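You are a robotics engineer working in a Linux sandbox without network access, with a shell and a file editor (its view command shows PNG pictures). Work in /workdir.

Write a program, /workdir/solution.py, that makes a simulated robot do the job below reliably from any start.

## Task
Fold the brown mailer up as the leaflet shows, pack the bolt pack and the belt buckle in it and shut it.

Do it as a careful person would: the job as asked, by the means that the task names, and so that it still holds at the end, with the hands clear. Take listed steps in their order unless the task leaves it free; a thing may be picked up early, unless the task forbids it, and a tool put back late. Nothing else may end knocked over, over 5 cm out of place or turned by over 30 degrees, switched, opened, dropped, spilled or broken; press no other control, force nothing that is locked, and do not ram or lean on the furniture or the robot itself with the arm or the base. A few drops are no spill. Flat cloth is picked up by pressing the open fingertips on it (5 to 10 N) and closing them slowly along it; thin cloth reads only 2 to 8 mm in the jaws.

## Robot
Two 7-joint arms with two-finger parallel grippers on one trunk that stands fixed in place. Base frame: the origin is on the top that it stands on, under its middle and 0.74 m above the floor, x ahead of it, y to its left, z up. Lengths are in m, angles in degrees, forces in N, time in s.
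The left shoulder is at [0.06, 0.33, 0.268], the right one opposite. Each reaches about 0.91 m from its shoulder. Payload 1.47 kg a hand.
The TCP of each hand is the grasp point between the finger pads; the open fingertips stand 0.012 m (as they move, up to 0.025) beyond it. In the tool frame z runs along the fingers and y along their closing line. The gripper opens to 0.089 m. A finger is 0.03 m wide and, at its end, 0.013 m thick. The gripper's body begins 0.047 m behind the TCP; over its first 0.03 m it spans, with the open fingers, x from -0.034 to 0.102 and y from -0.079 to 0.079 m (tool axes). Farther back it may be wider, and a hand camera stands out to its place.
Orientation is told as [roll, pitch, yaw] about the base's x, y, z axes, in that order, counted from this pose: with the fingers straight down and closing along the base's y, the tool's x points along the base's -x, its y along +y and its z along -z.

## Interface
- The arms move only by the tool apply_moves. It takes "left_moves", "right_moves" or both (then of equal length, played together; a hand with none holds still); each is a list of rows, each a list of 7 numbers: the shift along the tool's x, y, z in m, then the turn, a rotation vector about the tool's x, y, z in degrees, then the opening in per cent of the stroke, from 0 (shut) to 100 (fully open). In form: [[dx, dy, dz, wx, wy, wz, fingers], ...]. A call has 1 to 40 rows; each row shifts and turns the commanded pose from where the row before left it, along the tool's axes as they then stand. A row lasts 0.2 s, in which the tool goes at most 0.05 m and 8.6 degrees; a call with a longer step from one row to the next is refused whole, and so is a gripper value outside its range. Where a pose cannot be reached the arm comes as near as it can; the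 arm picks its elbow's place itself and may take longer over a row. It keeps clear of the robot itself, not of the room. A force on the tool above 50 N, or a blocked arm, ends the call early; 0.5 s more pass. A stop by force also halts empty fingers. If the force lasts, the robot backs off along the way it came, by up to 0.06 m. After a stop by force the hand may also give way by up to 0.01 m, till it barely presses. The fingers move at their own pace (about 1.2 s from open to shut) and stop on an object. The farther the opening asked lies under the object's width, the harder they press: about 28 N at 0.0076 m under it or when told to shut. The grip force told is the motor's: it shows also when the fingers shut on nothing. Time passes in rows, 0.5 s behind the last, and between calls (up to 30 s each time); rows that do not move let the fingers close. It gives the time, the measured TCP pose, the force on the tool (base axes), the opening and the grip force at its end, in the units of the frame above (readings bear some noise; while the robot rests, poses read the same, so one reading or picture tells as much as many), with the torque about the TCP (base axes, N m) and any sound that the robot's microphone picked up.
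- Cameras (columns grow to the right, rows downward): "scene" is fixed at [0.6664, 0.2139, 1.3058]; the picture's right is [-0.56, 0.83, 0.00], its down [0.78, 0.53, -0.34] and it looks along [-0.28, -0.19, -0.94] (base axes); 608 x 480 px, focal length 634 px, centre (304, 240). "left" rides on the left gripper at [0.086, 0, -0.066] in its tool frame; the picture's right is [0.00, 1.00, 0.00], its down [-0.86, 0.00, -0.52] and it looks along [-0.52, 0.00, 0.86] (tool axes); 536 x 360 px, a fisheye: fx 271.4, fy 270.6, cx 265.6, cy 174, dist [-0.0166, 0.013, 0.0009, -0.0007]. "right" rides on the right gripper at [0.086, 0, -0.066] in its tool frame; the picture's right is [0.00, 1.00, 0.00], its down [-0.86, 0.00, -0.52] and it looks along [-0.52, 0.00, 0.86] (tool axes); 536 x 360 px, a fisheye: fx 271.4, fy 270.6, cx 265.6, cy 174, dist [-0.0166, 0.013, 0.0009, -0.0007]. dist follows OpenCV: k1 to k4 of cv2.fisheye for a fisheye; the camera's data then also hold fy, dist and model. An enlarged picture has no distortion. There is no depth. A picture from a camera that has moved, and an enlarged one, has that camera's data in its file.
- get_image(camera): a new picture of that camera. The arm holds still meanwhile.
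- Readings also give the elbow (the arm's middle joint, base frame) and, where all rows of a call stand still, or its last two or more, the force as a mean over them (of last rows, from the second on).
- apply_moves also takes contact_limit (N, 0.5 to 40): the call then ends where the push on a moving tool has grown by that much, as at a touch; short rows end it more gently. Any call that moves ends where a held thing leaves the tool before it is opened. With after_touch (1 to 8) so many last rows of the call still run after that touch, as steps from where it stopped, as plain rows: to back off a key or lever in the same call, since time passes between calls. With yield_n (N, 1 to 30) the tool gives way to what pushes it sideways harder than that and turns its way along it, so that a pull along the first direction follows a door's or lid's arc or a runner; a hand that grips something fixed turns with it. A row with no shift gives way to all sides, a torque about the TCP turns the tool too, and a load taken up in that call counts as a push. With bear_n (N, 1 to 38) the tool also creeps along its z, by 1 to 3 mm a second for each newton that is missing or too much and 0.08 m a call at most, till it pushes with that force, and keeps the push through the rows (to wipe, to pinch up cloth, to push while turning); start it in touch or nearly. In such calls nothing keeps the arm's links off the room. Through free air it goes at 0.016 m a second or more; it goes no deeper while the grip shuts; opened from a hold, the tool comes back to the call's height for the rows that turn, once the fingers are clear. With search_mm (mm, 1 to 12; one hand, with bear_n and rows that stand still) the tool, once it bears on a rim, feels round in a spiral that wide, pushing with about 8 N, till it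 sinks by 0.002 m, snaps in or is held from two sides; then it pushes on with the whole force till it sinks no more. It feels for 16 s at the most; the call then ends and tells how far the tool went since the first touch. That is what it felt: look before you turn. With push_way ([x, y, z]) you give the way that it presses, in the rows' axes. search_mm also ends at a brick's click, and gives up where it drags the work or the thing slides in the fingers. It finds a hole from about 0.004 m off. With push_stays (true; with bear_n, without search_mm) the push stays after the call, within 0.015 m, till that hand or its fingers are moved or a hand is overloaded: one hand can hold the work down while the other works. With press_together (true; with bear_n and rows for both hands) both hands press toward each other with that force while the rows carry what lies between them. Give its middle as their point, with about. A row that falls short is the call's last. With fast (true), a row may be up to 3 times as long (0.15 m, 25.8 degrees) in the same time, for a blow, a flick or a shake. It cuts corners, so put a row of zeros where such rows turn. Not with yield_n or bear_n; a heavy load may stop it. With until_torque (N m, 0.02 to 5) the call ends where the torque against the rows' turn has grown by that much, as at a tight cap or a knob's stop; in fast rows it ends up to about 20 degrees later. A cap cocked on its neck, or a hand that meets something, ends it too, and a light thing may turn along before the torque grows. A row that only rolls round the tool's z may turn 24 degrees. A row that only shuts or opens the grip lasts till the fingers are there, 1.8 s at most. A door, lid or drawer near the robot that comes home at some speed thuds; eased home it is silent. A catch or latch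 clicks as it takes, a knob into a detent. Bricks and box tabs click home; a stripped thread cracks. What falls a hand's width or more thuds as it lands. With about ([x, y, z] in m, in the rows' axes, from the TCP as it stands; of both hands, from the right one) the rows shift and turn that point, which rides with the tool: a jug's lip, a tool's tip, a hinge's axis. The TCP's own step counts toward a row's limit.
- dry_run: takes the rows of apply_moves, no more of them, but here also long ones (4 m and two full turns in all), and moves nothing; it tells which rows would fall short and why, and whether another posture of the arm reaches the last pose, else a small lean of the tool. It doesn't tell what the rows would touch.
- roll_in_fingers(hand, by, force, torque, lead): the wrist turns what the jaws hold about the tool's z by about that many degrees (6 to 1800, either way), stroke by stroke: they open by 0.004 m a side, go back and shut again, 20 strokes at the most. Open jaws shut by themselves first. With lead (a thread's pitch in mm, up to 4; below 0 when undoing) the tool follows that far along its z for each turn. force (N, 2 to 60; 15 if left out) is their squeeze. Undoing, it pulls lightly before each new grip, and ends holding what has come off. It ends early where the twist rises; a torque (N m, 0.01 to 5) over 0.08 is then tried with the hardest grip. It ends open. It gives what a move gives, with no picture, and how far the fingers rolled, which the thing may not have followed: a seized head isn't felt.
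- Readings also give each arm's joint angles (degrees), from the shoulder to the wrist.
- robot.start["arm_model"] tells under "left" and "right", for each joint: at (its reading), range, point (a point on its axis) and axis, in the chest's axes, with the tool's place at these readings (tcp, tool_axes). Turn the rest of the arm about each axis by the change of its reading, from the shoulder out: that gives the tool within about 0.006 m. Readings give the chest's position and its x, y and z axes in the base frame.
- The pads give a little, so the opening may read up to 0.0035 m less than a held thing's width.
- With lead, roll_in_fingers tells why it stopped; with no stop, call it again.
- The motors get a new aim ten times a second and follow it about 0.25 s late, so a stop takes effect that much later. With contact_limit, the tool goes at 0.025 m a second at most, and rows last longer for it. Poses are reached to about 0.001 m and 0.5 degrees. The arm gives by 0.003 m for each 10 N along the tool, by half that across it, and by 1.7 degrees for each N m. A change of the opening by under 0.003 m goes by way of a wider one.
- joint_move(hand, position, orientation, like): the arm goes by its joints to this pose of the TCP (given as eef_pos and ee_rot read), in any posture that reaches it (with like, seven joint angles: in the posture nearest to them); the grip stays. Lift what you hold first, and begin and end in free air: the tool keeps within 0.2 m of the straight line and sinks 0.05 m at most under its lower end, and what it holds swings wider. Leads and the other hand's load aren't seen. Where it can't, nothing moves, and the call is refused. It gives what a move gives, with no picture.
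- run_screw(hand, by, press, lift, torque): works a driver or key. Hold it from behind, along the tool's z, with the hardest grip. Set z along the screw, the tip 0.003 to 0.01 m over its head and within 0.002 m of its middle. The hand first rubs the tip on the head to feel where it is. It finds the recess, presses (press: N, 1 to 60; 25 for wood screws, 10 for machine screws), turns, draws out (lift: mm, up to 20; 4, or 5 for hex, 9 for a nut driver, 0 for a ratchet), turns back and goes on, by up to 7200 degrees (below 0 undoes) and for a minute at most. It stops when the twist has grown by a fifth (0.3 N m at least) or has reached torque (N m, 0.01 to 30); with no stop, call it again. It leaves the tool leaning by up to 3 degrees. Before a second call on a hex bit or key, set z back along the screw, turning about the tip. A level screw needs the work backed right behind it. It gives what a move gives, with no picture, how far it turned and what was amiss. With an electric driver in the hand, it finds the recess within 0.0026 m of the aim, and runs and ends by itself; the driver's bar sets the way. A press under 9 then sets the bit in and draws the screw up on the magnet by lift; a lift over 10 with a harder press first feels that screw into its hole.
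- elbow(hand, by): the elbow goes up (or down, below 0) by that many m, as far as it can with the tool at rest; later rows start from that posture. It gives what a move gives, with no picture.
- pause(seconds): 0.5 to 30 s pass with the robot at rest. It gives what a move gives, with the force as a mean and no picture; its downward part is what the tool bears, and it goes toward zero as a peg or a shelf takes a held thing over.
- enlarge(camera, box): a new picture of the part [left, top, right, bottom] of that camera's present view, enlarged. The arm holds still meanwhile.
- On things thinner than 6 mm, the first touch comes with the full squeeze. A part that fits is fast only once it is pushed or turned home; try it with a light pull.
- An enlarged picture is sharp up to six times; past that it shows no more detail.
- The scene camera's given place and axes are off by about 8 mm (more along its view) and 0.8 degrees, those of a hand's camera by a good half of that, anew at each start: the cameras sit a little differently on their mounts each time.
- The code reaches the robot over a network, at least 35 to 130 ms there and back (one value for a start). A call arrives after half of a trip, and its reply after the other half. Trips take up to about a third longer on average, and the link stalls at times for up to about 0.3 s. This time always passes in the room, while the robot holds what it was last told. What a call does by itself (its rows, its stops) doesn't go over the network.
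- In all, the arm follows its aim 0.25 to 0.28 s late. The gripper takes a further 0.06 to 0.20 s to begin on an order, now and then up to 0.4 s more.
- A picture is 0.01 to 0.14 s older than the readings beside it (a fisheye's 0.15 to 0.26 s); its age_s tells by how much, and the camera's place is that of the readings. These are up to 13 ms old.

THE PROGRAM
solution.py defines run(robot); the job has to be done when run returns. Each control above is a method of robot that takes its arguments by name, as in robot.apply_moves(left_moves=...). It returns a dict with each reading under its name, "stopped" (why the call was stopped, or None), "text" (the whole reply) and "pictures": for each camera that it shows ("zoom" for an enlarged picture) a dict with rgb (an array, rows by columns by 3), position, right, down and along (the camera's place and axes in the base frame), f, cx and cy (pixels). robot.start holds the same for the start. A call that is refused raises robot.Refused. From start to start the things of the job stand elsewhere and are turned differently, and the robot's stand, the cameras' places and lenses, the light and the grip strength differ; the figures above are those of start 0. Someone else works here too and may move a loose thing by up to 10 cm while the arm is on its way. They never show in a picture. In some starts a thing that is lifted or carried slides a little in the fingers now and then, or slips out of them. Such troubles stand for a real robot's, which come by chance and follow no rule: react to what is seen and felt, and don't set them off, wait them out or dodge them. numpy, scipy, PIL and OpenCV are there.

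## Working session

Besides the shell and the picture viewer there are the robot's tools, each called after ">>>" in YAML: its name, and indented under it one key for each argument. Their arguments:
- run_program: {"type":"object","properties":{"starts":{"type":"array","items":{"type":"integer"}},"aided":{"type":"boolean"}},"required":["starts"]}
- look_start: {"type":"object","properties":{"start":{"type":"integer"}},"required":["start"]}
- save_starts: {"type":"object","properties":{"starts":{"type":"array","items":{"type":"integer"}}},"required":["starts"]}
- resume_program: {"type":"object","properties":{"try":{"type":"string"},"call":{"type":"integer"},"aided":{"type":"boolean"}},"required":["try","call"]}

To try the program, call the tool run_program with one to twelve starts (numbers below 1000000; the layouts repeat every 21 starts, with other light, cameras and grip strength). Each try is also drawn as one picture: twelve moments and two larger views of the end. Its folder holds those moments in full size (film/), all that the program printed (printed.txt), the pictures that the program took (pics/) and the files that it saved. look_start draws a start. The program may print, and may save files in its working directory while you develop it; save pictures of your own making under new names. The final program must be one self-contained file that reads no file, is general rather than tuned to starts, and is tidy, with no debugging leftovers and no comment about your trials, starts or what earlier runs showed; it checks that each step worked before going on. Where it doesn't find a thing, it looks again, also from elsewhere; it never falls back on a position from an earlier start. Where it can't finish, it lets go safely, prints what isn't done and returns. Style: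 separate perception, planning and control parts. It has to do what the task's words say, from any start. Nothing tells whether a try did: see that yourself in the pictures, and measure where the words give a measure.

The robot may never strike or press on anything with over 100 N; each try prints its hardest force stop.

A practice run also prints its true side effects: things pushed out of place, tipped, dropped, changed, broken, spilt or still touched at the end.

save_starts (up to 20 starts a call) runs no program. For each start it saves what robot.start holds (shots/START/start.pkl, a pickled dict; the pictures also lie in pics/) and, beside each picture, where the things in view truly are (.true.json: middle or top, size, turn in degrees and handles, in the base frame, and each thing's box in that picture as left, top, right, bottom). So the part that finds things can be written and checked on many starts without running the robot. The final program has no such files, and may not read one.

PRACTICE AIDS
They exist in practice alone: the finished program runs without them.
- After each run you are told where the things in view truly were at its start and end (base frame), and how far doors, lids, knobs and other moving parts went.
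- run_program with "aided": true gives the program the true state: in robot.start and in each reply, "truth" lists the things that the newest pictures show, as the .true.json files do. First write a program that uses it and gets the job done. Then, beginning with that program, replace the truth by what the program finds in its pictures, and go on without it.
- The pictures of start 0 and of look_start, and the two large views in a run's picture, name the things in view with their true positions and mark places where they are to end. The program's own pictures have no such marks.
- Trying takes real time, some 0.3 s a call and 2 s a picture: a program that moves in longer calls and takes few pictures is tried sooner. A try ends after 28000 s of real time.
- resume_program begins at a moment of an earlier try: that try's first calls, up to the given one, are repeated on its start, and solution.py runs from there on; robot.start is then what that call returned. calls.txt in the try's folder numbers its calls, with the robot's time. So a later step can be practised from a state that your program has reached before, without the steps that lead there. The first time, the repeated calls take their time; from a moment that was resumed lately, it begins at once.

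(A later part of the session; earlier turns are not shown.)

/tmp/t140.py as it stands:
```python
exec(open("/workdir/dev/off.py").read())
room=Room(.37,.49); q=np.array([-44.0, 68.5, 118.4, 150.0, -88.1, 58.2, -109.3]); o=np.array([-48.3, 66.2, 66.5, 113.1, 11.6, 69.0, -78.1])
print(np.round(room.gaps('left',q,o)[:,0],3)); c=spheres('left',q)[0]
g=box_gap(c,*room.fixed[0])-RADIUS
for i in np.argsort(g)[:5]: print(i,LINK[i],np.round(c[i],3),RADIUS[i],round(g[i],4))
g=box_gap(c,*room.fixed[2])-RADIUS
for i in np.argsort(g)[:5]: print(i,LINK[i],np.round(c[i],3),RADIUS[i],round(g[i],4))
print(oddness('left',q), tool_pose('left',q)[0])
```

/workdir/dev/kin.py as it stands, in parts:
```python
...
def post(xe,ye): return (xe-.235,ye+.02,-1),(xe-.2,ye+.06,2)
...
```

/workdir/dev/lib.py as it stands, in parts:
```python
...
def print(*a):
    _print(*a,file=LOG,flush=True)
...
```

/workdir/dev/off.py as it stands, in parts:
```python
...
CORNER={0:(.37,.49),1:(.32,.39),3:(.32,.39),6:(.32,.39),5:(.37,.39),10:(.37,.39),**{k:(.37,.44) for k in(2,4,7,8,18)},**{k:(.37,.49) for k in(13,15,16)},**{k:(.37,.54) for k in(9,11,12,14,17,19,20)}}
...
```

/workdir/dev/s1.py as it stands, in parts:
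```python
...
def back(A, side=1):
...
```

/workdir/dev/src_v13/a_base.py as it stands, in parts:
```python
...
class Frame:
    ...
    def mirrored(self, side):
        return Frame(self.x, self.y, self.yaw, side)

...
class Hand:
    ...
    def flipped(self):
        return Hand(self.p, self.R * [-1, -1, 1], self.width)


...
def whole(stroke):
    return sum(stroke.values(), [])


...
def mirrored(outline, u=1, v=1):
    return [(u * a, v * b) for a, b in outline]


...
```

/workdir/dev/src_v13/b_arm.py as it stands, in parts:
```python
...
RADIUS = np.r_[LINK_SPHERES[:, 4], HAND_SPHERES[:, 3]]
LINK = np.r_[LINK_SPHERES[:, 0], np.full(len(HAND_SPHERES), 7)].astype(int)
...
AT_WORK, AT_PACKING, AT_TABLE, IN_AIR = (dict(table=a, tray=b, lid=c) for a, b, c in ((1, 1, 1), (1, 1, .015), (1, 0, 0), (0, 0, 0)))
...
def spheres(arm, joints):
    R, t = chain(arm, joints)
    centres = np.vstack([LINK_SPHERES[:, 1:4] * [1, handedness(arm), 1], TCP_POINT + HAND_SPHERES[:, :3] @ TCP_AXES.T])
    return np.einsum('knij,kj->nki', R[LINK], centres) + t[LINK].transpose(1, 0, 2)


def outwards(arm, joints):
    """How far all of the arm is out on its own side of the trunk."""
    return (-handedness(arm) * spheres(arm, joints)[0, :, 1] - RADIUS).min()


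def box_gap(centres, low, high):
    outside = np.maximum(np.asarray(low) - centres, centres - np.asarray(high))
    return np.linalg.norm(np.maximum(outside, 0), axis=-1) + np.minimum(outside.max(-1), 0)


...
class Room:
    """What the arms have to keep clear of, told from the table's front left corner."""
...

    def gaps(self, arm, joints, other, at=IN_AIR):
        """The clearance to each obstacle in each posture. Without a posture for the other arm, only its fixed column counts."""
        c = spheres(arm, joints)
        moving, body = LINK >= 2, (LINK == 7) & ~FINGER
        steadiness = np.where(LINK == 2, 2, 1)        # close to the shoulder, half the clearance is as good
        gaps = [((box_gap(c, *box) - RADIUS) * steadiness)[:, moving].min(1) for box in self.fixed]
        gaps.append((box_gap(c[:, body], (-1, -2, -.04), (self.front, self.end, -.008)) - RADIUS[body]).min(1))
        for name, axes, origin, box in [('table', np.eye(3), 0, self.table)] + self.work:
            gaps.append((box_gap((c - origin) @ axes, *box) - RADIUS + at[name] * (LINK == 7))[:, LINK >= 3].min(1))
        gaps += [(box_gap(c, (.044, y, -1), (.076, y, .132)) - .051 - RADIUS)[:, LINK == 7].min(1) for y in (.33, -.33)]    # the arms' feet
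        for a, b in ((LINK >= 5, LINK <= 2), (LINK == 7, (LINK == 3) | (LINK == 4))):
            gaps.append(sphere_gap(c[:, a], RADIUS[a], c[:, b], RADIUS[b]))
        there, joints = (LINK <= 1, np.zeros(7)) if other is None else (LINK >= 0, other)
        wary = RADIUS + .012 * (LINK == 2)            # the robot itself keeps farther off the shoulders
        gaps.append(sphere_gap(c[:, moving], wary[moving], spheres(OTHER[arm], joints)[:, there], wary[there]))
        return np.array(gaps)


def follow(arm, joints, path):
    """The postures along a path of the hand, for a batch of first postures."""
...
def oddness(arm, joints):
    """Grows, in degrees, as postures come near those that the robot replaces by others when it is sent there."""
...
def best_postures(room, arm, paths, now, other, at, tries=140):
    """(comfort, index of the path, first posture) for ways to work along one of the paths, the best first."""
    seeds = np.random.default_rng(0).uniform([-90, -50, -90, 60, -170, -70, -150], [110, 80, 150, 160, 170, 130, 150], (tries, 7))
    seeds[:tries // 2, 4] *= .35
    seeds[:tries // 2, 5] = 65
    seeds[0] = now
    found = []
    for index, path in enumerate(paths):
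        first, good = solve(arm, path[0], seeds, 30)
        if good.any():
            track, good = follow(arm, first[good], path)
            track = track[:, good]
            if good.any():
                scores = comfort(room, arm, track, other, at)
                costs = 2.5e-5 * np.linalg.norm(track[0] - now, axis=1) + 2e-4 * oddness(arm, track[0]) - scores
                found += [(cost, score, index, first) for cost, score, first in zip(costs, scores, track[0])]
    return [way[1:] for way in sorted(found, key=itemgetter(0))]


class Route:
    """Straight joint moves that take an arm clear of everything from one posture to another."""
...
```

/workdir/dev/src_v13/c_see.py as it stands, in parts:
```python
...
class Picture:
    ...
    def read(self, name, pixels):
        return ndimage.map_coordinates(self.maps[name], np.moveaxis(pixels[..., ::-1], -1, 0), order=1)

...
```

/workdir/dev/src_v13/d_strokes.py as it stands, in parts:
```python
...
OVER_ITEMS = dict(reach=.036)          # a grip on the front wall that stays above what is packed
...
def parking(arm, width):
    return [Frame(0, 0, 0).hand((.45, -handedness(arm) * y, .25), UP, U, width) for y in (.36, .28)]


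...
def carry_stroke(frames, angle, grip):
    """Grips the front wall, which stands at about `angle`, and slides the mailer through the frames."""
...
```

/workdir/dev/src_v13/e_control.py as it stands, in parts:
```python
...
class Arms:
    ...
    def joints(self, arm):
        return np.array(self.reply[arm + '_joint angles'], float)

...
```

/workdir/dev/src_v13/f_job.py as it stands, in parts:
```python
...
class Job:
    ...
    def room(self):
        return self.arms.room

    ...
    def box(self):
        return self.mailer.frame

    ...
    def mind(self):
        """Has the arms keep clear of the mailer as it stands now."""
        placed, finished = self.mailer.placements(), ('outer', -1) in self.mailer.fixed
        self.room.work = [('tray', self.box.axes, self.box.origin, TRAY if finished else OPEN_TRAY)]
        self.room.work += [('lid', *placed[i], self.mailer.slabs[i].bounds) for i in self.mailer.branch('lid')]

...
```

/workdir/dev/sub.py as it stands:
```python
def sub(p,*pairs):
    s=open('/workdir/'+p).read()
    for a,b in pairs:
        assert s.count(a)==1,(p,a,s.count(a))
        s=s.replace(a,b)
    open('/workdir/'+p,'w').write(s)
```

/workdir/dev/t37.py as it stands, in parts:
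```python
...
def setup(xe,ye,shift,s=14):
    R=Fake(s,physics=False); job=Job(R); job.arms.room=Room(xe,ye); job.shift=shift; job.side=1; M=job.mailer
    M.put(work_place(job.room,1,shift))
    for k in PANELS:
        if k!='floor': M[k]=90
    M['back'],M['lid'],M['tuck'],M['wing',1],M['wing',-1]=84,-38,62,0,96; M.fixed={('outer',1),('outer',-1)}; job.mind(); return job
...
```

```bash
cd /workdir; export OMP_NUM_THREADS=1 OPENBLAS_NUM_THREADS=1; cat > dev/t141.py <<'E'
exec(open("/workdir/dev/t37.py").read().split("if __name__")[0])
o=np.array([-48.3, 66.2, 66.5, 113.1, 11.6, 69.0, -78.1]); rp=np.array([10,-17,-12,128,-4,68,0.])
for xe,ye,shift in ((.37,.49,.02),(.372,.492,.02),(.368,.488,.02),(.37,.495,.02),(.365,.49,.02)):
    job=setup(xe,ye,shift,0); job.mind(); room=job.room; print(xe,ye,shift)
    st=carry_stroke([job.box.mirrored(1)],86,OVER_ITEMS); path=whole(st)
    c,i,q=best_postures(room,'left',[path],np.array([-45,-24,45,126,18,73,-8.]),rp,AT_WORK)[0]
    q=follow('left',q,path)[0][-1,0]
    places=[[h] for p in parking('left',.056) for h in (p,p.flipped())]
    g=[w for w in best_postures(room,'left',places,q,o,IN_AIR) if outwards('left',w[2])>.13][0][2]
    print('  from',np.round(q),'to',np.round(g))
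    for att in range(3):
        r=Route(room,'left',q,g,o,att); a=q
        print('   att',att,'wanted %.3f'%r.wanted)
        for w in r.waypoints:
            L=np.linspace(a,w,60); G=room.gaps('left',L,o); print('      ',np.round(w),'post %.3f'%G[0].min(),'at',np.round(L[G[0].argmin()]),'all %.3f'%G.min(),'odd %.0f'%oddness('left',w)[0]); a=w
E
python3 dev/t141.py
```

```text
0.37 0.49 0.02
  from [ -33.   77.  110.  157.  -88.   81. -112.] to [-50. -22.  40. 126.  15.  72. -17.]
   att 0 wanted 0.027
       [ -27.   38.  100.  143. -150.   48.  -81.] post 0.049 at [ -33.   77.  110.  157.  -88.   81. -112.] all 0.031 odd 1
       [-26.   3.  83. 102. -26.  75. -81.] post 0.078 at [ -27.   38.  100.  143. -150.   48.  -81.] all 0.027 odd 0
       [-50. -22.  40. 126.  15.  72. -17.] post 0.107 at [-35.  -7.  66. 111. -10.  74. -56.] all 0.083 odd 0
   att 1 wanted 0.027
       [-18.  43. 120. 119. -92.  71. -37.] post 0.049 at [ -33.   77.  110.  157.  -88.   81. -112.] all 0.031 odd 3
       [ -35.   21.   85.  114. -101.   89.  -58.] post 0.081 at [ -35.   21.   85.  114. -101.   89.  -58.] all 0.052 odd 0
       [-50. -22.  40. 126.  15.  72. -17.] post 0.062 at [-39.   9.  72. 117. -68.  84. -46.] all 0.062 odd 0
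   att 2 wanted 0.027
       [-17.  31. 105. 105. -56.  50. -81.] post 0.049 at [ -33.   77.  110.  157.  -88.   81. -112.] all 0.031 odd 0
       [-32.  17.  90. 104. -32.  52. -46.] post 0.101 at [-25.  24.  97. 104. -44.  51. -62.] all 0.090 odd 0
       [-50. -22.  40. 126.  15.  72. -17.] post 0.081 at [-38.   4.  74. 111. -17.  59. -37.] all 0.056 odd 0
0.372 0.492 0.02
  from [ -35.   70.  111.  157.  -86.   74. -112.] to [-50. -22.  40. 126.  15.  72. -17.]
   att 0 wanted 0.027
       [   9.   41.  118.   81. -104.   99.  -12.] post 0.039 at [ -35.   70.  111.  157.  -86.   74. -112.] all 0.031 odd 7
       [-50. -22.  40. 126.  15.  72. -17.] post 0.097 at [-33.  -4.  62. 113. -19.  80. -16.] all 0.079 odd 0
   att 1 wanted 0.027
       [-24.  39. 121. 116. -97.  69. -73.] post 0.039 at [ -35.   70.  111.  157.  -86.   74. -112.] all 0.031 odd 1
       [-35.   2.  84. 114. -44.  87. -68.] post 0.085 at [-24.  39. 121. 116. -97.  69. -73.] all 0.059 odd 0
       [-50. -22.  40. 126.  15.  72. -17.] post 0.105 at [-39.  -5.  71. 117. -27.  82. -53.] all 0.062 odd 0
   att 2 wanted 0.027
       [-18.  35. 112. 109. -95.  45. -85.] post 0.039 at [ -35.   70.  111.  157.  -86.   74. -112.] all 0.031 odd 0
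       [-32.  25.  71. 104. -37.  72. -45.] post 0.070 at [-32.  25.  71. 104. -37.  72. -45.] all 0.035 odd 0
       [-50. -22.  40. 126.  15.  72. -17.] post 0.045 at [-37.  12.  62. 110. -23.  72. -38.] all 0.045 odd 0
0.368 0.488 0.02
  from [ -33.   77.  110.  157.  -88.   81. -112.] to [-50. -22.  40. 126.  15.  72. -17.]
   att 0 wanted 0.027
       [ -27.   38.  100.  143. -150.   48.  -81.] post 0.049 at [ -33.   77.  110.  157.  -88.   81. -112.] all 0.031 odd 1
       [-26.   3.  83. 102. -26.  75. -81.] post 0.076 at [ -27.   38.  100.  143. -150.   48.  -81.] all 0.027 odd 0
       [-50. -22.  40. 126.  15.  72. -17.] post 0.105 at [-35.  -7.  66. 111. -10.  74. -56.] all 0.083 odd 0
   att 1 wanted 0.027
       [-18.  43. 120. 119. -92.  71. -37.] post 0.049 at [ -33.   77.  110.  157.  -88.   81. -112.] all 0.031 odd 3
       [ -35.   21.   85.  114. -101.   89.  -58.] post 0.081 at [ -35.   21.   85.  114. -101.   89.  -58.] all 0.052 odd 0
       [-50. -22.  40. 126.  15.  72. -17.] post 0.061 at [-39.   9.  72. 117. -68.  84. -46.] all 0.061 odd 0
   att 2 wanted 0.027
       [-17.  31. 105. 105. -56.  50. -81.] post 0.049 at [ -33.   77.  110.  157.  -88.   81. -112.] all 0.031 odd 0
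       [-42.  22.  95. 111. -42.  61. -68.] post 0.073 at [-42.  22.  95. 111. -42.  61. -68.] all 0.048 odd 0
       [-46.  -4.  55. 128.  -1.  77. -38.] post 0.054 at [-44.   9.  75. 119. -22.  69. -53.] all 0.046 odd 0
       [-50. -22.  40. 126.  15.  72. -17.] post 0.070 at [-46.  -4.  55. 128.  -1.  77. -38.] all 0.070 odd 0
0.37 0.495 0.02
  from [ -35.   70.  111.  157.  -86.   74. -112.] to [-50. -22.  40. 126.  15.  72. -17.]
   att 0 wanted 0.027
       [  -2.   42.  114.  108.  -75.   88. -112.] post 0.043 at [ -35.   70.  111.  157.  -86.   74. -112.] all 0.031 odd 4
       [-15.  21.  80.  94. -53.  95. -84.] post 0.121 at [-14.  22.  82.  95. -54.  94. -85.] all 0.052 odd 0
       [-50. -22.  40. 126.  15.  72. -17.] post 0.087 at [-32.   1.  61. 109. -21.  84. -52.] all 0.087 odd 0
   att 1 wanted 0.027
       [-24.  39. 121. 116. -97.  69. -73.] post 0.043 at [ -35.   70.  111.  157.  -86.   74. -112.] all 0.031 odd 1
       [-35.   2.  84. 114. -44.  87. -68.] post 0.088 at [-24.  39. 121. 116. -97.  69. -73.] all 0.059 odd 0
       [-50. -22.  40. 126.  15.  72. -17.] post 0.108 at [-39.  -5.  71. 117. -27.  82. -53.] all 0.062 odd 0
   att 2 wanted 0.027
       [-18.  35. 112. 109. -95.  45. -85.] post 0.043 at [ -35.   70.  111.  157.  -86.   74. -112.] all 0.031 odd 0
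       [-32.  25.  71. 104. -37.  72. -45.] post 0.073 at [-32.  25.  71. 104. -37.  72. -45.] all 0.035 odd 0
       [-50. -22.  40. 126.  15.  72. -17.] post 0.048 at [-38.  12.  62. 111. -22.  72. -37.] all 0.048 odd 0
0.365 0.49 0.02
  from [ -35.   70.  111.  157.  -86.   74. -112.] to [-50. -22.  40. 126.  15.  72. -17.]
   att 0 wanted 0.027
       [ -15.   40.  115.  106.  -40.   77. -104.] post 0.042 at [ -35.   70.  111.  157.  -86.   74. -112.] all 0.031 odd 3
       [ -13.   12.   95.   92. -101.   90.  -84.] post 0.104 at [ -15.   40.  115.  106.  -40.   77. -104.] all 0.058 odd 0
       [-50. -22.  40. 126.  15.  72. -17.] post 0.107 at [-34.  -7.  64. 111. -36.  80. -47.] all 0.107 odd 0
   att 1 wanted 0.027
       [ -25.   39.  122.  111.  -82.   74. -118.] post 0.042 at [ -35.   70.  111.  157.  -86.   74. -112.] all 0.031 odd 1
       [-48.   2.  64. 112. -48.  80. -69.] post 0.057 at [-45.   6.  71. 112. -52.  79. -75.] all 0.057 odd 0
       [-50. -22.  40. 126.  15.  72. -17.] post 0.059 at [-48.   2.  64. 112. -48.  80. -69.] all 0.059 odd 0
   att 2 wanted 0.027
       [-32.  39. 114. 124. -96.  37. -85.] post 0.042 at [ -35.   70.  111.  157.  -86.   74. -112.] all 0.031 odd 1
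       [-25.  23.  99. 101. -88.  62. -50.] post 0.067 at [-32.  39. 114. 124. -96.  37. -85.] all 0.067 odd 0
       [-50. -22.  40. 126.  15.  72. -17.] post 0.085 at [-37.   2.  71. 113. -39.  67. -35.] all 0.085 odd 0
```

```bash
cd /workdir; grep -l "leant" runs/0[5-7]*/log.txt 2>/dev/null | while read f; do echo "$f: $(grep -h -o 'the [a-z ]* leant on[^|]\{0,40\}' $f | sort | uniq -c | head -3 | tr '\n' ';')"; done; cat dev/hook.py; cat dev/e0.py; head -3 runs/073_start125/joints.txt; ls runs | sed 's/_start.*//' | uniq -c | tail -16 | tr '\n' ' '
```

```text
import pickle, sys
NP = [0]; JOB = []
def true_pose(r):
    """Pose of the mailer from all pivots that ride with the floor."""
    m = truth(r, 'brown mailer')
    return np.array([*m['centre'][:2], m['yaw']]) if m else None
def _picture(self, arm):
    self.arms.wait(.5)
    reply = self.arms.robot.get_image(camera=arm); data = reply['pictures'][arm]; NP[0] += 1
    job = JOB[0]; self.last = reply
    pickle.dump(dict(arm=arm, data=data, reading={k: v for k, v in self.arms.reply.items() if k not in ('pictures', 'truth')}, truth=reply.get('truth', []),
                     mount=self.mounts[arm].copy(), mailer=job.mailer.values.copy(), items=[(i.values.copy(), i.level) for i in job.items],
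                     who=[sys._getframe(k).f_code.co_name for k in range(1, 6)]), open('p%02d.pkl' % NP[0], 'wb'))
    return Picture(data, self.mounts[arm], robot_spheres(self.arms.reply))
Eyes.picture = _picture
_init = Job.__init__
def _job(self, robot): _init(self, robot); JOB.append(self)
Job.__init__ = _job
def _wrap(cls, name, after):
    f = getattr(cls, name)
    def g(self, *a, **k):
        try: out = f(self, *a, **k)
        except BaseException as e:
            after(self, a, k, e); raise
        after(self, a, k, out); return out
    setattr(cls, name, g)
def _caller(n=3):
    f = sys._getframe(n); names = []
    while f and len(names) < 2:
        if f.f_code.co_name not in ('g', 'right', 'grip', '<genexpr>', '_predicting', '_dropping'): names.append(f.f_code.co_name)
        f = f.f_back
    return '<'.join(names)
NC = [0]; LAST = ['']
def _note(self, a, k, out):
    r = self.reply; NC[0] += 1
    if r['stopped']: trace('   STOP', r['stopped'][:160])
    for l in r['text'].splitlines():
        if 'heard' in l: trace('   ', l[:100])
_wrap(Arms, 'note', _note)
def _changes(r):
    now = dict(w.split('=') for w in state(r).split() if '=' in w); old = LAST[0] or {}
    if not now: return ''
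    LAST[0] = {**old, **now}; m = truth(r, 'brown mailer')
    things = ''
    for n in ('bolt pack', 'belt buckle'):
        t = truth(r, n)
        if t and LAST[0].get(n) != t['centre']: LAST[0][n] = t['centre']; things += f"{n[5:]}{t['centre']}y{t['yaw']:.0f}t{t['tilt']} "
    return things + (f"M{m['centre'][0]:.3f},{m['centre'][1]:.3f},{m['yaw']:.0f}" + (f" tilt{m['tilt']}" if m['tilt'] else '') if m else '') + ' ' + ' '.join(f'{k}={v}' for k, v in now.items() if abs(float(v) - float(old.get(k, 0))) > 1)
def _move(self, a, k, out):
    arm = a[0]; r = self.reply
    trace('  t%.0f %s %s %s F%s w%.4f %s %s' % (r['t'], arm[0], _caller(), sys._getframe(2).f_locals.get('name', '') if sys._getframe(2).f_code.co_name == 'right' else '', np.round(self.force(arm)).astype(int), self.opening(arm), _changes(r), out if out else ''))
_wrap(Arms, 'move', _move)
def _prepare(self, a, k, out):
    trace('  t%.0f %s prepare %s' % (self.reply['t'], a[0][0], _caller()), out if isinstance(out, BaseException) else np.round(self.joints(a[0])).astype(int))
_wrap(Arms, 'prepare', _prepare)
KEY = lambda k: SHORT({'front': 'front wall', 'back': 'back wall', 'tuck': 'tuck flap'}.get(k, k)) if isinstance(k, str) else ('r' if k[1] > 0 else 'l') + SHORT({'outer': 'outer wall', 'top': 'wall top', 'inner': 'inner wall', 'wing': 'lid wing'}.get(k[0], k[0]))
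def _found(self, a, k, out):
    M = a[0] if isinstance(a[0], Mailer) else a[1]; r = self.last; T = true_pose(r); tr = {SHORT(t['name']): t['now'] for t in r.get('truth', []) if 'now' in t and 'mailer' in t['name']}
    trace(' SEEN p%02d' % NP[0], M.values[:3].round(4), 'err', None if T is None else np.r_[(M.values[:2] - T[:2]) * 1000, wrap(M.values[2] - T[2])].round(1),
          ' '.join('%s=%.0f/%s' % (KEY(k), M[k], '%.0f' % tr[KEY(k)] if KEY(k) in tr else '?') for k in PANELS if k != 'floor' and (M[k] or abs(tr.get(KEY(k), 0)) > 2)), out if isinstance(out, BaseException) else '')
_wrap(Eyes, 'find_mailer', _found); _wrap(Eyes, 'calibrate', _found)
def _item(self, a, k, out):
    it = a[0]; t = truth(self.last, it.name)
    trace(' SEEN p%02d' % NP[0], it.name, it.values.round(4), it.level, [i for i, s in enumerate(it.shapes) if s[2] is it.marks], 'err', t and np.r_[(it.values[:2] - t['centre'][:2]) * 1000, wrap(it.values[2] - t['yaw'])].round(1), out)
_wrap(Eyes, 'find_item', _item)
_fit = fit
def fit(body, pictures, folds=(), mount=None):
    q = _fit(body, pictures, folds, mount); trace('   fit p%02d %s %.2f' % (NP[0], body.name, q), '' if mount is None else (mount * 1000).round(1)); return q
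_steps = Job.steps; STOP = [99]; FIRST = [0]
def steps(self):
    def logged(i, name, step):
        def f(*a):
            trace('STEP %d %s t%.0f' % (i, name, self.arms.reply['t']), 'room %.3f %.3f' % (self.room.front, self.room.end) if i == 1 else '')
            pickle.dump(dict(t=self.arms.reply['t'], fixed=[self.mailer.keys.index(k) for k in self.mailer.fixed], mailer=self.mailer.values, items=[(it.values, it.level) for it in self.items], room=(self.room.front, self.room.end), mounts=self.eyes.mounts,
                             free_half=self.free_half, shift=self.shift, bulge=self.bulge, side=self.side, aim={h: (a.p, a.R, a.width) for h, a in self.arms.aim.items()},
                             hold=self.hold and (self.hold.args[0].__dict__, self.hold.keywords)), open('s%02d_%d.pkl' % (i, self.arms.reply['t']), 'wb'))
            try: step(*a)
            except BaseException as e: trace('TROUBLE', repr(e)); raise
        return f
    return [(name, folds, logged(i, name, step), *a) for i, (name, folds, step, *a) in enumerate(_steps(self))][FIRST[0]:STOP[0]]
Job.steps = steps
def _restore(self, robot):
    _job(self, robot)
    t = robot.start.get('t', 0)
    if t < 1: return
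    s = min(STATES, key=lambda s: abs(s['t'] - t) + 50 * np.linalg.norm(np.subtract(s['aim']['right'][0], robot.start['right_eef_pos'])))
    trace('RESUMED at', t, 'state', s['t'], s['step'])
    self.mailer.values[:] = s['mailer']; self.mailer.fixed = {self.mailer.keys[i] for i in s['fixed']} if 'fixed' in s else {k for k in PANELS if self.mailer[k] == 90 and k != 'front'}
    for it, (v, l) in zip(self.items, s['items']): it.values[:] = v; it.level = l
    self.arms.room = Room(*s['room'])
    for h in OTHER:
        self.eyes.mounts[h][:] = s['mounts'][h]; p, R, w = s['aim'][h]; self.arms.aim[h] = Hand(p, np.array(R), w)
    self.shift, self.bulge, self.side = s['shift'], s['bulge'], s['side']
    self.free_half = s.get('free_half', 1)
    if s['hold']:
        f, kw = s['hold']; self.hold = partial(holder, Frame(f['x'], f['y'], f['yaw'], f['side']), **kw)
    self.mind(); FIRST[0] = s['step']; self.eyes.last = robot.start
Job.__init__ = _restore
def _through(self, arm, stroke, other_stays=True):
    text = self.robot.dry_run(**self.rows(arm, whole(stroke)))['text']
    if 'short' in text: trace('   DRY', len(whole(stroke)), np.round(self.joints(arm)), text[:260])
    return 'fall short' not in text or 'other arm' in text and not other_stays
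_move0 = Arms.move
def _predicting(self, arm, path, *a, **k):
    q0, aim = self.joints(arm), self.aim[arm]
    try: return _move0(self, arm, path, *a, **k)
    finally:
        q = self.joints(arm); T = follow(arm, q0, [aim] + list(path))[0][:, 0]
        if np.linalg.norm(self.aim[arm].p - path[-1].p) < .001 and np.abs(T[-1] - q).max() > 8 or self.reply['stopped'] and 'blocked' in self.reply['stopped']:
            trace('   DEV', np.round(q0), np.round(T[-1]), np.round(q), 'J4max %.0f' % T[:, 3].max())
        g = self.room.gaps(arm, q, None)[:8].min()
        if g < .012: trace('   NEAR %.3f' % g, np.round(q))
Arms.move = _predicting
Arms.gets_through = _through
def _short(self, a, k, out):
    for l in self.reply['text'].splitlines():
        if 'out of reach' in l: trace('   SHORT', l[:200])
_wrap(Arms, 'note', _short)

_swing = Arms.swing
def _swinging(self, arm, posture, hand=None):
    q0 = self.joints(arm)
    try: return _swing(self, arm, posture, hand)
    except BaseException as e: trace('   SWING', repr(e)[:200]); raise
    finally:
        q = self.joints(arm); d = np.abs(q - posture).max(); e = np.linalg.norm(spheres(arm, q) - spheres(arm, posture), axis=2).max()
        L = np.linspace(q0, q, 30); g = self.room.gaps(arm, L, self.joints(OTHER[arm]))
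        print('J', arm[0], int(hand is not None), *q0.round(1), *posture.round(1), *q.round(1), '%.3f %.3f %.1f' % (e, g[:10].min(), self.reply['t']), file=JLOG, flush=True)
        if e > .04 or g[:10].min() < .008: trace('   OFF t%.0f' % self.reply['t'], arm[0], 'goal' if hand else 'way', q0.round(), posture.round(), q.round(), 'moved %.3f gap %.3f #%d odd %.0f' % (e, g[:10].min(), g[:10].min(1).argmin(), oddness(arm, posture)[0]))
JLOG = open('joints.txt', 'w')
Arms.swing = _swinging
_route = Route.__init__
def _routing(self, room, arm, start, goal, other, attempt=0):
    _route(self, room, arm, start, goal, other, attempt)
    if self.wanted < .027 or not self.waypoints: trace('   ROUTE', arm[0], '%.3f' % self.wanted, len(self.waypoints), start.round(), goal.round())
Route.__init__ = _routing

J r 1 11.9 18.0 26.5 94.2 -8.5 69.7 -139.7 77.8 -58.5 -45.1 151.2 7.8 58.6 -146.6 77.4 -58.1 -44.7 151.2 8.3 58.6 -147.1 0.003 0.042 2.5
J r 1 77.3 -58.0 -44.5 151.1 8.3 58.6 -147.1 27.9 -40.0 16.1 138.4 10.4 80.6 38.7 26.1 -40.1 17.3 138.3 11.2 80.8 37.8 0.006 0.031 8.3
J r 1 26.2 -40.1 17.3 138.3 11.2 80.8 37.7 0.6 -42.9 45.4 129.0 29.1 84.8 134.3 0.1 -43.0 45.8 128.9 29.3 85.0 134.0 0.002 0.062 12.2
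      3 058       1 059       1 060       2 061      12 062      12 063      10 064      11 070      12 071      12 072      12 073       1 074       4 075      12 076      12 077       1 078 
```

```bash
cd /workdir; export OMP_NUM_THREADS=1 OPENBLAS_NUM_THREADS=1; cat > dev/t142.py <<'E'
exec(open("/workdir/dev/off.py").read())
rows=[]
for f in sorted(glob.glob('/workdir/runs/0[67]*/joints.txt')):
    s=int(f.split('start')[1].split('/')[0]); room=Room(*CORNER[s%21])
    if s%21==15: room=Room(.37,.44)
    for l in open(f):
        w=l.split()
        if w[1]!='l': continue
        v=np.array(w[3:],float); q0,want,q=v[:7],v[7:14],v[14:21]
        if v[-1]<60: continue
        G=lambda a,b:room.gaps('left',np.linspace(a,b,30),None)[:5].min()
        rows.append((f.split('/')[-2],v[-1],q0,want,q,v[21],G(q0,want),G(q0,q),G(q0,q0),G(q,q),w[2]))
print(len(rows)); e=np.array([r[5] for r in rows]); g=np.array([r[7] for r in rows])
print('replaced',(e>.04).sum(),'gap<.03',(g<.03).sum(),'gap<.02',(g<.02).sum())
for r in rows:
    if r[7]<.022 or (r[5]>.04 and r[7]<.06): print(r[0],r[1],r[10],*(np.round(x).astype(int) for x in r[2:5]),'e%.3f plan %.3f real %.3f ends %.3f %.3f'%r[5:10],'odd %.0f'%oddness('left',r[3])[0])
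print('from elbow-out family:')
for r in rows:
    if r[2][1]>35 and r[2][2]>95 and r[2][3]>145: print(r[0],r[1],r[10],*(np.round(x).astype(int) for x in r[2:5]),'e%.3f plan %.3f real %.3f'%r[5:8])
E
python3 dev/t142.py | cut -c1-220 | head -70
```

```text
3648
replaced 67 gap<.03 130 gap<.02 20
062_start64 1188.6 1 [13 -4 58 82 16 57 52] [-57 -30  54 126  25  75 -14] [-54 -28  51 126  22  73 -12] e0.016 plan 0.023 real 0.021 ends 0.042 0.065 odd 0
062_start66 873.1 0 [-46 -24  46 126  18  73  -9] [-22 -24  58 101  18  52 -19] [-46 -24  46 126  18  73  -9] e0.482 plan 0.041 real 0.041 ends 0.041 0.041 odd 0
062_start66 873.1 1 [-46 -24  46 126  18  73  -9] [-70 -32  54 125  26  76 -27] [-46 -24  46 126  18  73  -9] e0.080 plan 0.041 real 0.041 ends 0.041 0.041 odd 0
062_start66 873.1 0 [-46 -24  46 126  18  73  -9] [-24 -20  56  97  17  62  -6] [-46 -24  46 126  18  73  -9] e0.430 plan 0.036 real 0.041 ends 0.041 0.041 odd 0
062_start66 873.1 0 [-46 -24  46 126  18  73  -9] [-56 -30  57 118  36  82 -28] [-46 -24  46 126  18  73  -9] e0.117 plan 0.041 real 0.041 ends 0.041 0.041 odd 0
062_start66 873.1 1 [-46 -24  46 126  18  73  -9] [-66 -29  52 126  23  75 -25] [-46 -24  46 126  18  73  -9] e0.080 plan 0.041 real 0.041 ends 0.041 0.041 odd 0
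062_start66 873.1 0 [-46 -24  46 126  18  73  -9] [-22 -24  58 101  18  52 -19] [-46 -24  46 126  18  73  -9] e0.482 plan 0.041 real 0.041 ends 0.041 0.041 odd 0
062_start66 873.1 1 [-46 -24  46 126  18  73  -9] [-70 -32  54 125  26  76 -27] [-46 -24  46 126  18  73  -9] e0.080 plan 0.041 real 0.041 ends 0.041 0.041 odd 0
062_start66 873.1 0 [-46 -24  46 126  18  73  -9] [-24 -20  56  97  17  62  -6] [-46 -24  46 126  18  73  -9] e0.430 plan 0.036 real 0.041 ends 0.041 0.041 odd 0
062_start66 873.1 0 [-46 -24  46 126  18  73  -9] [-56 -30  57 118  36  82 -28] [-46 -24  46 126  18  73  -9] e0.117 plan 0.041 real 0.041 ends 0.041 0.041 odd 0
062_start66 873.1 1 [-46 -24  46 126  18  73  -9] [-66 -29  52 126  23  75 -25] [-46 -24  46 126  18  73  -9] e0.080 plan 0.041 real 0.041 ends 0.041 0.041 odd 0
062_start66 985.6 1 [ 44   5   7 138 142 -58  14] [ 82  -6 -11 150 164 -54 -26] [ 74  -6  -3 150 164 -54 -26] e0.011 plan 0.020 real 0.022 ends 0.050 0.022 odd 14
062_start70 437.5 0 [ -29   88  107  156  -95   89 -114] [ -17   44  131  103 -100  121  -59] [-28  36 131 103 -90 111 -59] e0.052 plan 0.017 real 0.017 ends 0.017 0.029 odd 4
062_start70 789.7 1 [-15 -47  40 147  12  91  90] [-32 -32  31 164  -1  76  -6] [-30 -32  28 164  -2  76  -5] e0.007 plan 0.014 real 0.015 ends 0.138 0.015 odd 0
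062_start80 478.4 0 [ -45   73  111  162  -86   72 -118] [ -30   75  138  137  -90   94 -121] [ -43   64  138  138  -82   80 -121] e0.082 plan 0.050 real 0.050 ends 0.050 0.062 odd 16
064_start104 120.6 0 [-49 -12 -27  92  -6  99 104] [-58 -40 -38 116  23  84  96] [-50 -12 -26  92  -5  99 104] e0.254 plan -0.051 real -0.051 ends -0.051 -0.051 odd 0
064_start104 129.4 0 [-50 -12 -26  92  -5  99 104] [-60 -37 -35 115  27  79 128] [-50 -12 -26  92  -5  99 104] e0.243 plan -0.052 real -0.052 ends -0.052 -0.052 odd 0
064_start104 141.3 0 [-50 -12 -26  92  -5 100 104] [-73 -49 -30 137  20  27  43] [-73 -49 -30 137  20  28  43] e0.002 plan -0.051 real -0.051 ends -0.051 0.054 odd 0
064_start104 143.8 0 [-73 -49 -30 137  20  28  43] [-84 -56  -3 112  -8 112  40] [-81 -56  -3 112  -9 112  41] e0.009 plan 0.002 real 0.001 ends 0.054 0.048 odd 28
064_start97 407.3 0 [ -42   78  111  162  -88   77 -117] [-33  39 115 139 -85  78 -88] [-34  39 115 139 -85  78 -87] e0.003 plan 0.014 real 0.014 ends 0.014 0.064 odd 0
070_start106 1161.7 0 [   8  -21   44  151   20   47 -116] [  -5  -28   50  130   24   41 -114] [  -2  -26   48  131   21   40 -113] e0.010 plan 0.015 real 0.015 ends 0.015 0.045 odd 0
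070_start107 913.7 1 [  3 -12  10 150   4  77   1] [-22 -18  26 126   8  71   0] [-20 -18  25 126   8  71   1] e0.003 plan 0.018 real 0.018 ends 0.018 0.050 odd 0
070_start112 764.0 1 [-15 -47  40 147  12  91  90] [-32 -32  31 163  -1  76  -6] [-30 -31  29 164  -2  76  -5] e0.007 plan 0.016 real 0.016 ends 0.138 0.016 odd 0
070_start112 852.3 0 [ 11  27  98  73 -86 133 -65] [  -9   68  146  120 -100  118  -94] [-28  56 145 120 -86  99 -93] e0.103 plan 0.085 real 0.020 ends 0.104 0.020 odd 12
070_start112 853.9 1 [-28  56 145 120 -86  99 -93] [ -21   93  107  153  -98   96 -111] [ -22   88  106  153  -97   92 -111] e0.024 plan 0.020 real 0.020 ends 0.020 0.051 odd 33
070_start113 949.5 1 [-21  36 103 136  64 -52  77] [ -6  62 107 158  94 -75  97] [-21  36 103 136  64 -52  77] e0.327 plan 0.042 real 0.042 ends 0.042 0.042 odd 17
070_start113 986.6 1 [-19  34 102 128 102 -37  62] [ -6  62 107 158  94 -76  97] [-19  34 102 128 102 -37  62] e0.235 plan 0.047 real 0.047 ends 0.047 0.047 odd 17
070_start113 1024.8 1 [-19  31 102 149  68 -52  96] [ -6  62 107 158  94 -75  97] [-19  31 102 149  68 -52  96] e0.212 plan 0.050 real 0.050 ends 0.050 0.050 odd 17
070_start113 1060.2 1 [-20  36 107 146  82 -51  66] [ -6  62 107 158  94 -75  97] [-20  36 107 146  82 -51  66] e0.192 plan 0.045 real 0.045 ends 0.045 0.045 odd 17
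070_start113 1094.4 1 [-25  22 100 126  62 -43  45] [ -8  61 107 158  94 -74  96] [-25  22 100 126  62 -43  45] e0.433 plan 0.046 real 0.053 ends 0.053 0.053 odd 16
070_start113 1094.4 1 [-25  22 100 126  62 -43  45] [ 36 -41  48 173  50  24 157] [-25  22 100 126  62 -43  45] e0.433 plan 0.053 real 0.053 ends 0.053 0.053 odd 7
070_start113 1094.4 1 [-25  22 100 126  62 -43  45] [ 37 -41  47 173  48  24 158] [-25  22 100 126  62 -43  45] e0.433 plan 0.053 real 0.053 ends 0.053 0.053 odd 8
070_start113 1094.4 1 [-25  22 100 126  62 -43  45] [ 40 -39  43 174  43  22 162] [-25  22 100 126  62 -43  45] e0.433 plan 0.053 real 0.053 ends 0.053 0.053 odd 12
070_start113 1094.4 1 [-25  22 100 126  62 -43  45] [ 41 -39  42 174  42  22 162] [-25  22 100 126  62 -43  45] e0.433 plan 0.053 real 0.053 ends 0.053 0.053 odd 12
070_start116 785.3 0 [ -78   46  132  171  -66   37 -130] [ -51   54  140  146  -57   42 -122] [ -50   55  139  146  -59   42 -121] e0.009 plan -0.006 real -0.006 ends -0.006 0.047 odd 1
070_start116 950.4 1 [ 122  -42  -44  144 -151   31 -104] [ 124  -68  -63  168  -82   65 -120] [ 122  -64  -62  168  -80   60 -121] e0.027 plan 0.020 real 0.013 ends 0.063 0.013 odd 12
070_start118 396.6 0 [ -42   80  110  162  -89   78 -118] [-26  38 132 113 -91 108 -10] [-27  37 132 113 -90 107 -10] e0.005 plan 0.015 real 0.015 ends 0.015 0.078 odd 0
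070_start118 630.7 1 [-75   8 107 139 109 -46  70] [-57 -30  54 125  25  75 -14] [-75   8 107 139 109 -46  70] e0.233 plan 0.048 real 0.048 ends 0.048 0.048 odd 0
071_start108 269.5 0 [-62 -27  49 126  21  74 -23] [ -39  -32   70  129 -112   17  -85] [-62 -27  49 126  21  74 -23] e0.438 plan 0.057 real 0.057 ends 0.057 0.057 odd 1
071_start111 887.6 1 [  32   20  -20   95 -104  -23  -21] [  43   22  -63   94 -160  -76  -23] [  41   21  -60   94 -161  -76  -22] e0.005 plan 0.024 real 0.020 ends 0.059 0.020 odd 10
071_start111 928.5 0 [  41   21  -60   94 -162  -76  -22] [  39   15  -30   88 -129  -70  -28] [  39   15  -30   88 -130  -70  -28] e0.002 plan 0.021 real 0.021 ends 0.021 0.034 odd 0
071_start112 765.6 1 [-15 -47  40 147  12  91  89] [-32 -32  31 163  -1  76  -6] [-30 -31  29 163  -2  76  -5] e0.007 plan 0.016 real 0.016 ends 0.138 0.016 odd 0
071_start118 389.4 0 [ -42   79  110  162  -88   77 -117] [ -36   41  124  139 -102   96  -78] [ -36   40  123  138 -101   96  -78] e0.002 plan 0.015 real 0.015 ends 0.015 0.056 odd 0
072_start115 860.5 0 [ -1 -10  66  72  -1  76 101] [ 16   6  64  78 -39  22  44] [ -1 -10  66  72  -1  76 101] e0.224 plan 0.047 real 0.047 ends 0.047 0.047 odd 0
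072_start118 402.8 0 [ -43   79  110  162  -88   77 -118] [-27  38 132 114 -91 107 -10] [-28  37 132 113 -90 106 -10] e0.006 plan 0.013 real 0.013 ends 0.013 0.077 odd 0
073_start121 816.7 0 [ 51 -14  19 147 176 -26  11] [ 34 -48  26 116 129 -29  14] [-64  38 170 121  80 -77  34] e0.254 plan 0.074 real 0.014 ends 0.095 0.014 odd 11
073_start121 820.4 0 [-64  38 170 121  80 -77  34] [-43  16  79 124  12 -29 146] [-43  18  81 123  15 -30 142] e0.008 plan 0.014 real 0.014 ends 0.014 0.051 odd 0
073_start123 820.2 1 [-19  44 114 138  96 -61  84] [-10  58 110 157  97 -72  94] [-19  44 114 138  96 -61  84] e0.174 plan 0.042 real 0.042 ends 0.042 0.042 odd 12
073_start123 834.5 1 [ 44 -19  25 140 117  25  39] [ 40 -41  42 173  42  24 162] [ 44 -19  25 140 117  25  39] e0.328 plan 0.045 real 0.045 ends 0.045 0.045 odd 12
073_start123 834.5 1 [ 44 -19  25 140 117  25  39] [ 42 -41  40 174  38  23 164] [ 44 -19  25 140 117  25  39] e0.328 plan 0.045 real 0.045 ends 0.045 0.045 odd 14
073_start123 834.5 1 [ 44 -19  25 140 117  25  39] [ 42 -40  40 174  38  23 164] [ 44 -19  25 140 117  25  39] e0.328 plan 0.045 real 0.045 ends 0.045 0.045 odd 14
073_start123 869.3 1 [-22  28 104 145  71 -49  73] [ -9  58 109 157  97 -72  94] [-22  28 104 145  71 -49  73] e0.239 plan 0.047 real 0.049 ends 0.049 0.049 odd 12
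073_start123 1128.6 1 [-37 -44  43 145  13  89  88] [-82 -48  64 159  20  80  57] [-81 -46  62 159  18  79  59] e0.015 plan 0.015 real 0.015 ends 0.133 0.015 odd 3
073_start125 1042.8 0 [ -69   47  128  168  -69   44 -126] [-60  38 143 126 -50  36 -98] [-57  40 141 126 -54  38 -96] e0.014 plan 0.018 real 0.018 ends 0.018 0.071 odd 0
073_start125 1066.5 1 [ -53   53  128  160  -77   59 -122] [ -54   67  117  168  -81   65 -118] [ -53   53  128  160  -77   59 -122] e0.097 plan 0.025 real 0.045 ends 0.045 0.045 odd 12
073_start125 1066.5 1 [ -53   53  128  160  -77   59 -122] [ -51   73  115  168  -84   71 -118] [ -53   53  128  160  -77   59 -122] e0.124 plan 0.031 real 0.045 ends 0.045 0.045 odd 15
073_start125 1066.5 1 [ -53   53  128  160  -77   59 -122] [ -50   77  114  168  -85   75 -117] [ -53   53  128  160  -77   59 -122] e0.143 plan 0.034 real 0.045 ends 0.045 0.045 odd 18
073_start125 1066.5 1 [ -53   53  128  160  -77   59 -122] [ -48   79  114  168  -86   77 -117] [ -53   53  128  160  -77   59 -122] e0.155 plan 0.036 real 0.045 ends 0.045 0.045 odd 20
073_start125 1066.5 1 [ -53   53  128  160  -77   59 -122] [ -48   81  113  167  -87   79 -117] [ -53   53  128  160  -77   59 -122] e0.165 plan 0.037 real 0.045 ends 0.045 0.045 odd 21
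073_start128 800.5 1 [-17  48 114 153 100 -53  92] [ -9  58 109 157  97 -72  94] [-17  48 114 153 100 -53  92] e0.066 plan 0.049 real 0.049 ends 0.049 0.049 odd 12
073_start130 797.7 1 [-19  33 104 148  71 -49 116] [ -8  59 109 157  96 -74  96] [-19  33 104 148  71 -49 116] e0.199 plan 0.049 real 0.049 ends 0.049 0.049 odd 14
from elbow-out family:
062_start63 390.8 0 [ -38   75  108  159  -89   75 -116] [  -5   27  126   62  -64  120 -101] [  -8   25  126   63  -60  117 -102] e0.013 plan 0.030 real 0.030
062_start63 829.3 0 [ -35   78  110  158  -88   80 -114] [-30  45 107 133 -62  42 -85] [-30  46 107 133 -63  43 -85] e0.003 plan 0.041 real 0.041
062_start70 437.5 0 [ -29   88  107  156  -95   89 -114] [ -17   44  131  103 -100  121  -59] [-28  36 131 103 -90 111 -59] e0.052 plan 0.017 real 0.017
062_start70 936.0 0 [ -25   90  109  154  -95   93 -112] [  -7   48  122  100 -108   78  -98] [  -9   46  122  100 -105   75  -97] e0.016 plan 0.038 real 0.038
062_start74 396.0 0 [ -43   50  110  156  -79   52 -117] [-48  23 102 110 -61  47 -83] [-48  23 102 110 -61  47 -83] e0.001 plan 0.077 real 0.077
062_start74 632.5 0 [-46  68 110 158 -86  71 -94] [-73  -2 144 122 -25 111   4] [-66  -3 137 122 -25 110   3] e0.011 plan 0.049 real 0.049
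```

```bash
cd /workdir; export OMP_NUM_THREADS=1 OPENBLAS_NUM_THREADS=1; python3 - <<'E'
exec(open('dev/sub.py').read())
sub('src/b_arm.py',
('''    def gaps(self, arm, joints, other, at=IN_AIR):''',
'''    def elbow_room(self, arm, joints):
        """How far the links next to the elbow are from the shelf's front post."""
        return (box_gap(spheres(arm, joints), *self.fixed[0]) - RADIUS)[:, (LINK == 3) | (LINK == 4)].min(1)

    def gaps(self, arm, joints, other, at=IN_AIR):'''),
('''    """(comfort, index of the path, first posture) for ways to work along one of the paths, the best first."""
''','''    """(comfort, index of the path, first posture) for ways to work along one of the paths, the best first.

    Room at the elbow is valued highly, since the robot swings it about as it likes on the way there and back."""
'''),
('''                costs = 2.5e-5 * np.linalg.norm(track[0] - now, axis=1) + 2e-4 * oddness(arm, track[0]) - scores
''','''                worth = np.minimum(scores, .003 + .2 * room.elbow_room(arm, track[0]))
                costs = 2.5e-5 * np.linalg.norm(track[0] - now, axis=1) + 2e-4 * oddness(arm, track[0]) - worth
'''))
E
python3 dev/t140.py | awk '/^0/{print; n=0; next} n<2{print; n++}'; cat > /tmp/t.py <<'E'
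exec(open("/workdir/dev/off.py").read())
for xe,ye in ((.32,.39),(.37,.39),(.37,.44),(.37,.49),(.37,.54)):
    room=Room(xe,ye); o=np.array([10,-17,-12,128,-4,68,0.]); print(xe,ye)
    for now in ([-26,-29,84,135,-132,-33,-35],[63,24,-2,102,-2,59,-68],[-14,-44,43,145,12,89,89]):
        places=[[h] for p in parking('left',.056) for h in (p,p.flipped())]
        c,i,g=[w for w in best_postures(room,'left',places,np.array(now,float),o,IN_AIR) if outwards('left',w[2])>.13][0]
        print('   %.3f'%c,i,np.round(g),'elbow %.3f'%room.elbow_room('left',g)[0],'fixed %.3f'%room.gaps('left',g,o)[:8].min(),'out %.3f'%outwards('left',g))
E
python3 /tmp/t.py
```

```text
0.37 0.49 0.02
   0.020 [ -21.  -31.   77.  140. -128.  -34.  -42.] [ -17.  -28.   74.  139. -135.  -34.  -35.] post 0.201 odd 0
   0.014 [ 11. -47.  72. 159.  67.  35. 147.] [ 16. -44.  66. 160.  59.  33. 151.] post 0.209 odd 4
0.37 0.495 0.02
   0.020 [ -21.  -31.   77.  140. -128.  -34.  -42.] [ -17.  -28.   74.  139. -135.  -34.  -35.] post 0.206 odd 0
   0.014 [ 11. -47.  72. 159.  67.  35. 147.] [ 16. -44.  66. 160.  59.  33. 151.] post 0.212 odd 4
0.365 0.49 0.02
   0.020 [ -21.  -31.   77.  140. -128.  -34.  -42.] [ -17.  -28.   74.  139. -135.  -34.  -35.] post 0.199 odd 0
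   0.014 [ 11. -47.  72. 159.  67.  35. 147.] [ 16. -44.  66. 160.  59.  33. 151.] post 0.205 odd 4
0.37 0.49 0
   0.023 [ -26.  -29.   84.  135. -132.  -33.  -35.] [ -23.  -27.   82.  134. -138.  -33.  -30.] post 0.210 odd 0
   0.023 [ -20.  100.  108.  154. -101.  103. -112.] [ -20.  100.  110.  154.  -99.  105. -112.] post 0.072 odd 38
0.37 0.44 0
   0.023 [ -26.  -29.   84.  135. -132.  -33.  -35.] [ -23.  -27.   82.  134. -138.  -33.  -30.] post 0.165 odd 0
   0.011 [  8. -43.  75. 156.  64.  32. 149.] [ 14. -39.  68. 157.  55.  29. 155.] post 0.170 odd 2
0.37 0.39 0
   0.023 [ -26.  -29.   84.  135. -132.  -33.  -35.] [ -23.  -27.   82.  134. -138.  -33.  -30.] post 0.122 odd 0
   0.011 [  8. -43.  75. 156.  64.  32. 149.] [ 14. -39.  68. 157.  55.  29. 155.] post 0.135 odd 2
0.32 0.39 0
   0.021 [ -19.  -32.   81.  136. -131.  -35.  -32.] [ -16.  -31.   79.  136. -136.  -35.  -28.] post 0.107 odd 0
0.37 0.54 0
   0.028 [ -41.   40.  111.  154.  -75.   45. -114.] [ -49.   36.  118.  155.  -69.   41. -118.] post 0.093 odd 1
   0.023 [ -26.  -29.   84.  135. -132.  -33.  -35.] [ -23.  -27.   82.  134. -138.  -33.  -30.] post 0.256 odd 0
0.37 0.54 0.04
   0.025 [ -54.   45.  119.  162.  -75.   47. -117.] [ -60.   43.  126.  163.  -69.   44. -121.] post 0.051 odd 1
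   0.015 [ -14.  -27.   70.  143. -133.  -32.  -39.] [  -8.  -24.   66.  141. -143.  -31.  -30.] post 0.219 odd 0
0.32 0.39
   0.040 2 [-60. -32.  55. 125.  27.  77. -16.] elbow 0.094 fixed 0.094 out 0.131
   0.040 2 [-60. -32.  55. 125.  27.  77. -16.] elbow 0.094 fixed 0.094 out 0.131
   0.040 2 [-60. -32.  55. 125.  27.  77. -16.] elbow 0.094 fixed 0.094 out 0.131
0.37 0.39
   0.040 2 [-60. -32.  55. 125.  27.  77. -16.] elbow 0.105 fixed 0.105 out 0.131
   0.040 2 [-60. -32.  55. 125.  27.  77. -16.] elbow 0.105 fixed 0.105 out 0.131
   0.040 2 [-60. -32.  55. 125.  27.  77. -16.] elbow 0.105 fixed 0.105 out 0.131
0.37 0.44
   0.040 2 [-60. -32.  55. 125.  27.  77. -16.] elbow 0.155 fixed 0.111 out 0.131
   0.040 2 [-60. -32.  55. 125.  27.  77. -16.] elbow 0.155 fixed 0.111 out 0.131
   0.040 2 [-60. -32.  55. 125.  27.  77. -16.] elbow 0.155 fixed 0.111 out 0.131
0.37 0.49
   0.040 2 [-57. -30.  53. 125.  25.  75. -14.] elbow 0.189 fixed 0.114 out 0.143
   0.040 0 [ 109.   32. -125.  125.   27.   76.  -28.] elbow 0.190 fixed 0.087 out 0.130
   0.040 2 [-57. -30.  53. 125.  25.  75. -14.] elbow 0.189 fixed 0.114 out 0.143
0.37 0.54
   0.040 2 [-45. -24.  45. 126.  18.  73.  -8.] elbow 0.196 fixed 0.121 out 0.179
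   0.040 0 [ 109.   32. -125.  125.   27.   76.  -28.] elbow 0.239 fixed 0.087 out 0.130
   0.040 2 [-45. -24.  45. 126.  18.  73.  -8.] elbow 0.196 fixed 0.121 out 0.179
```

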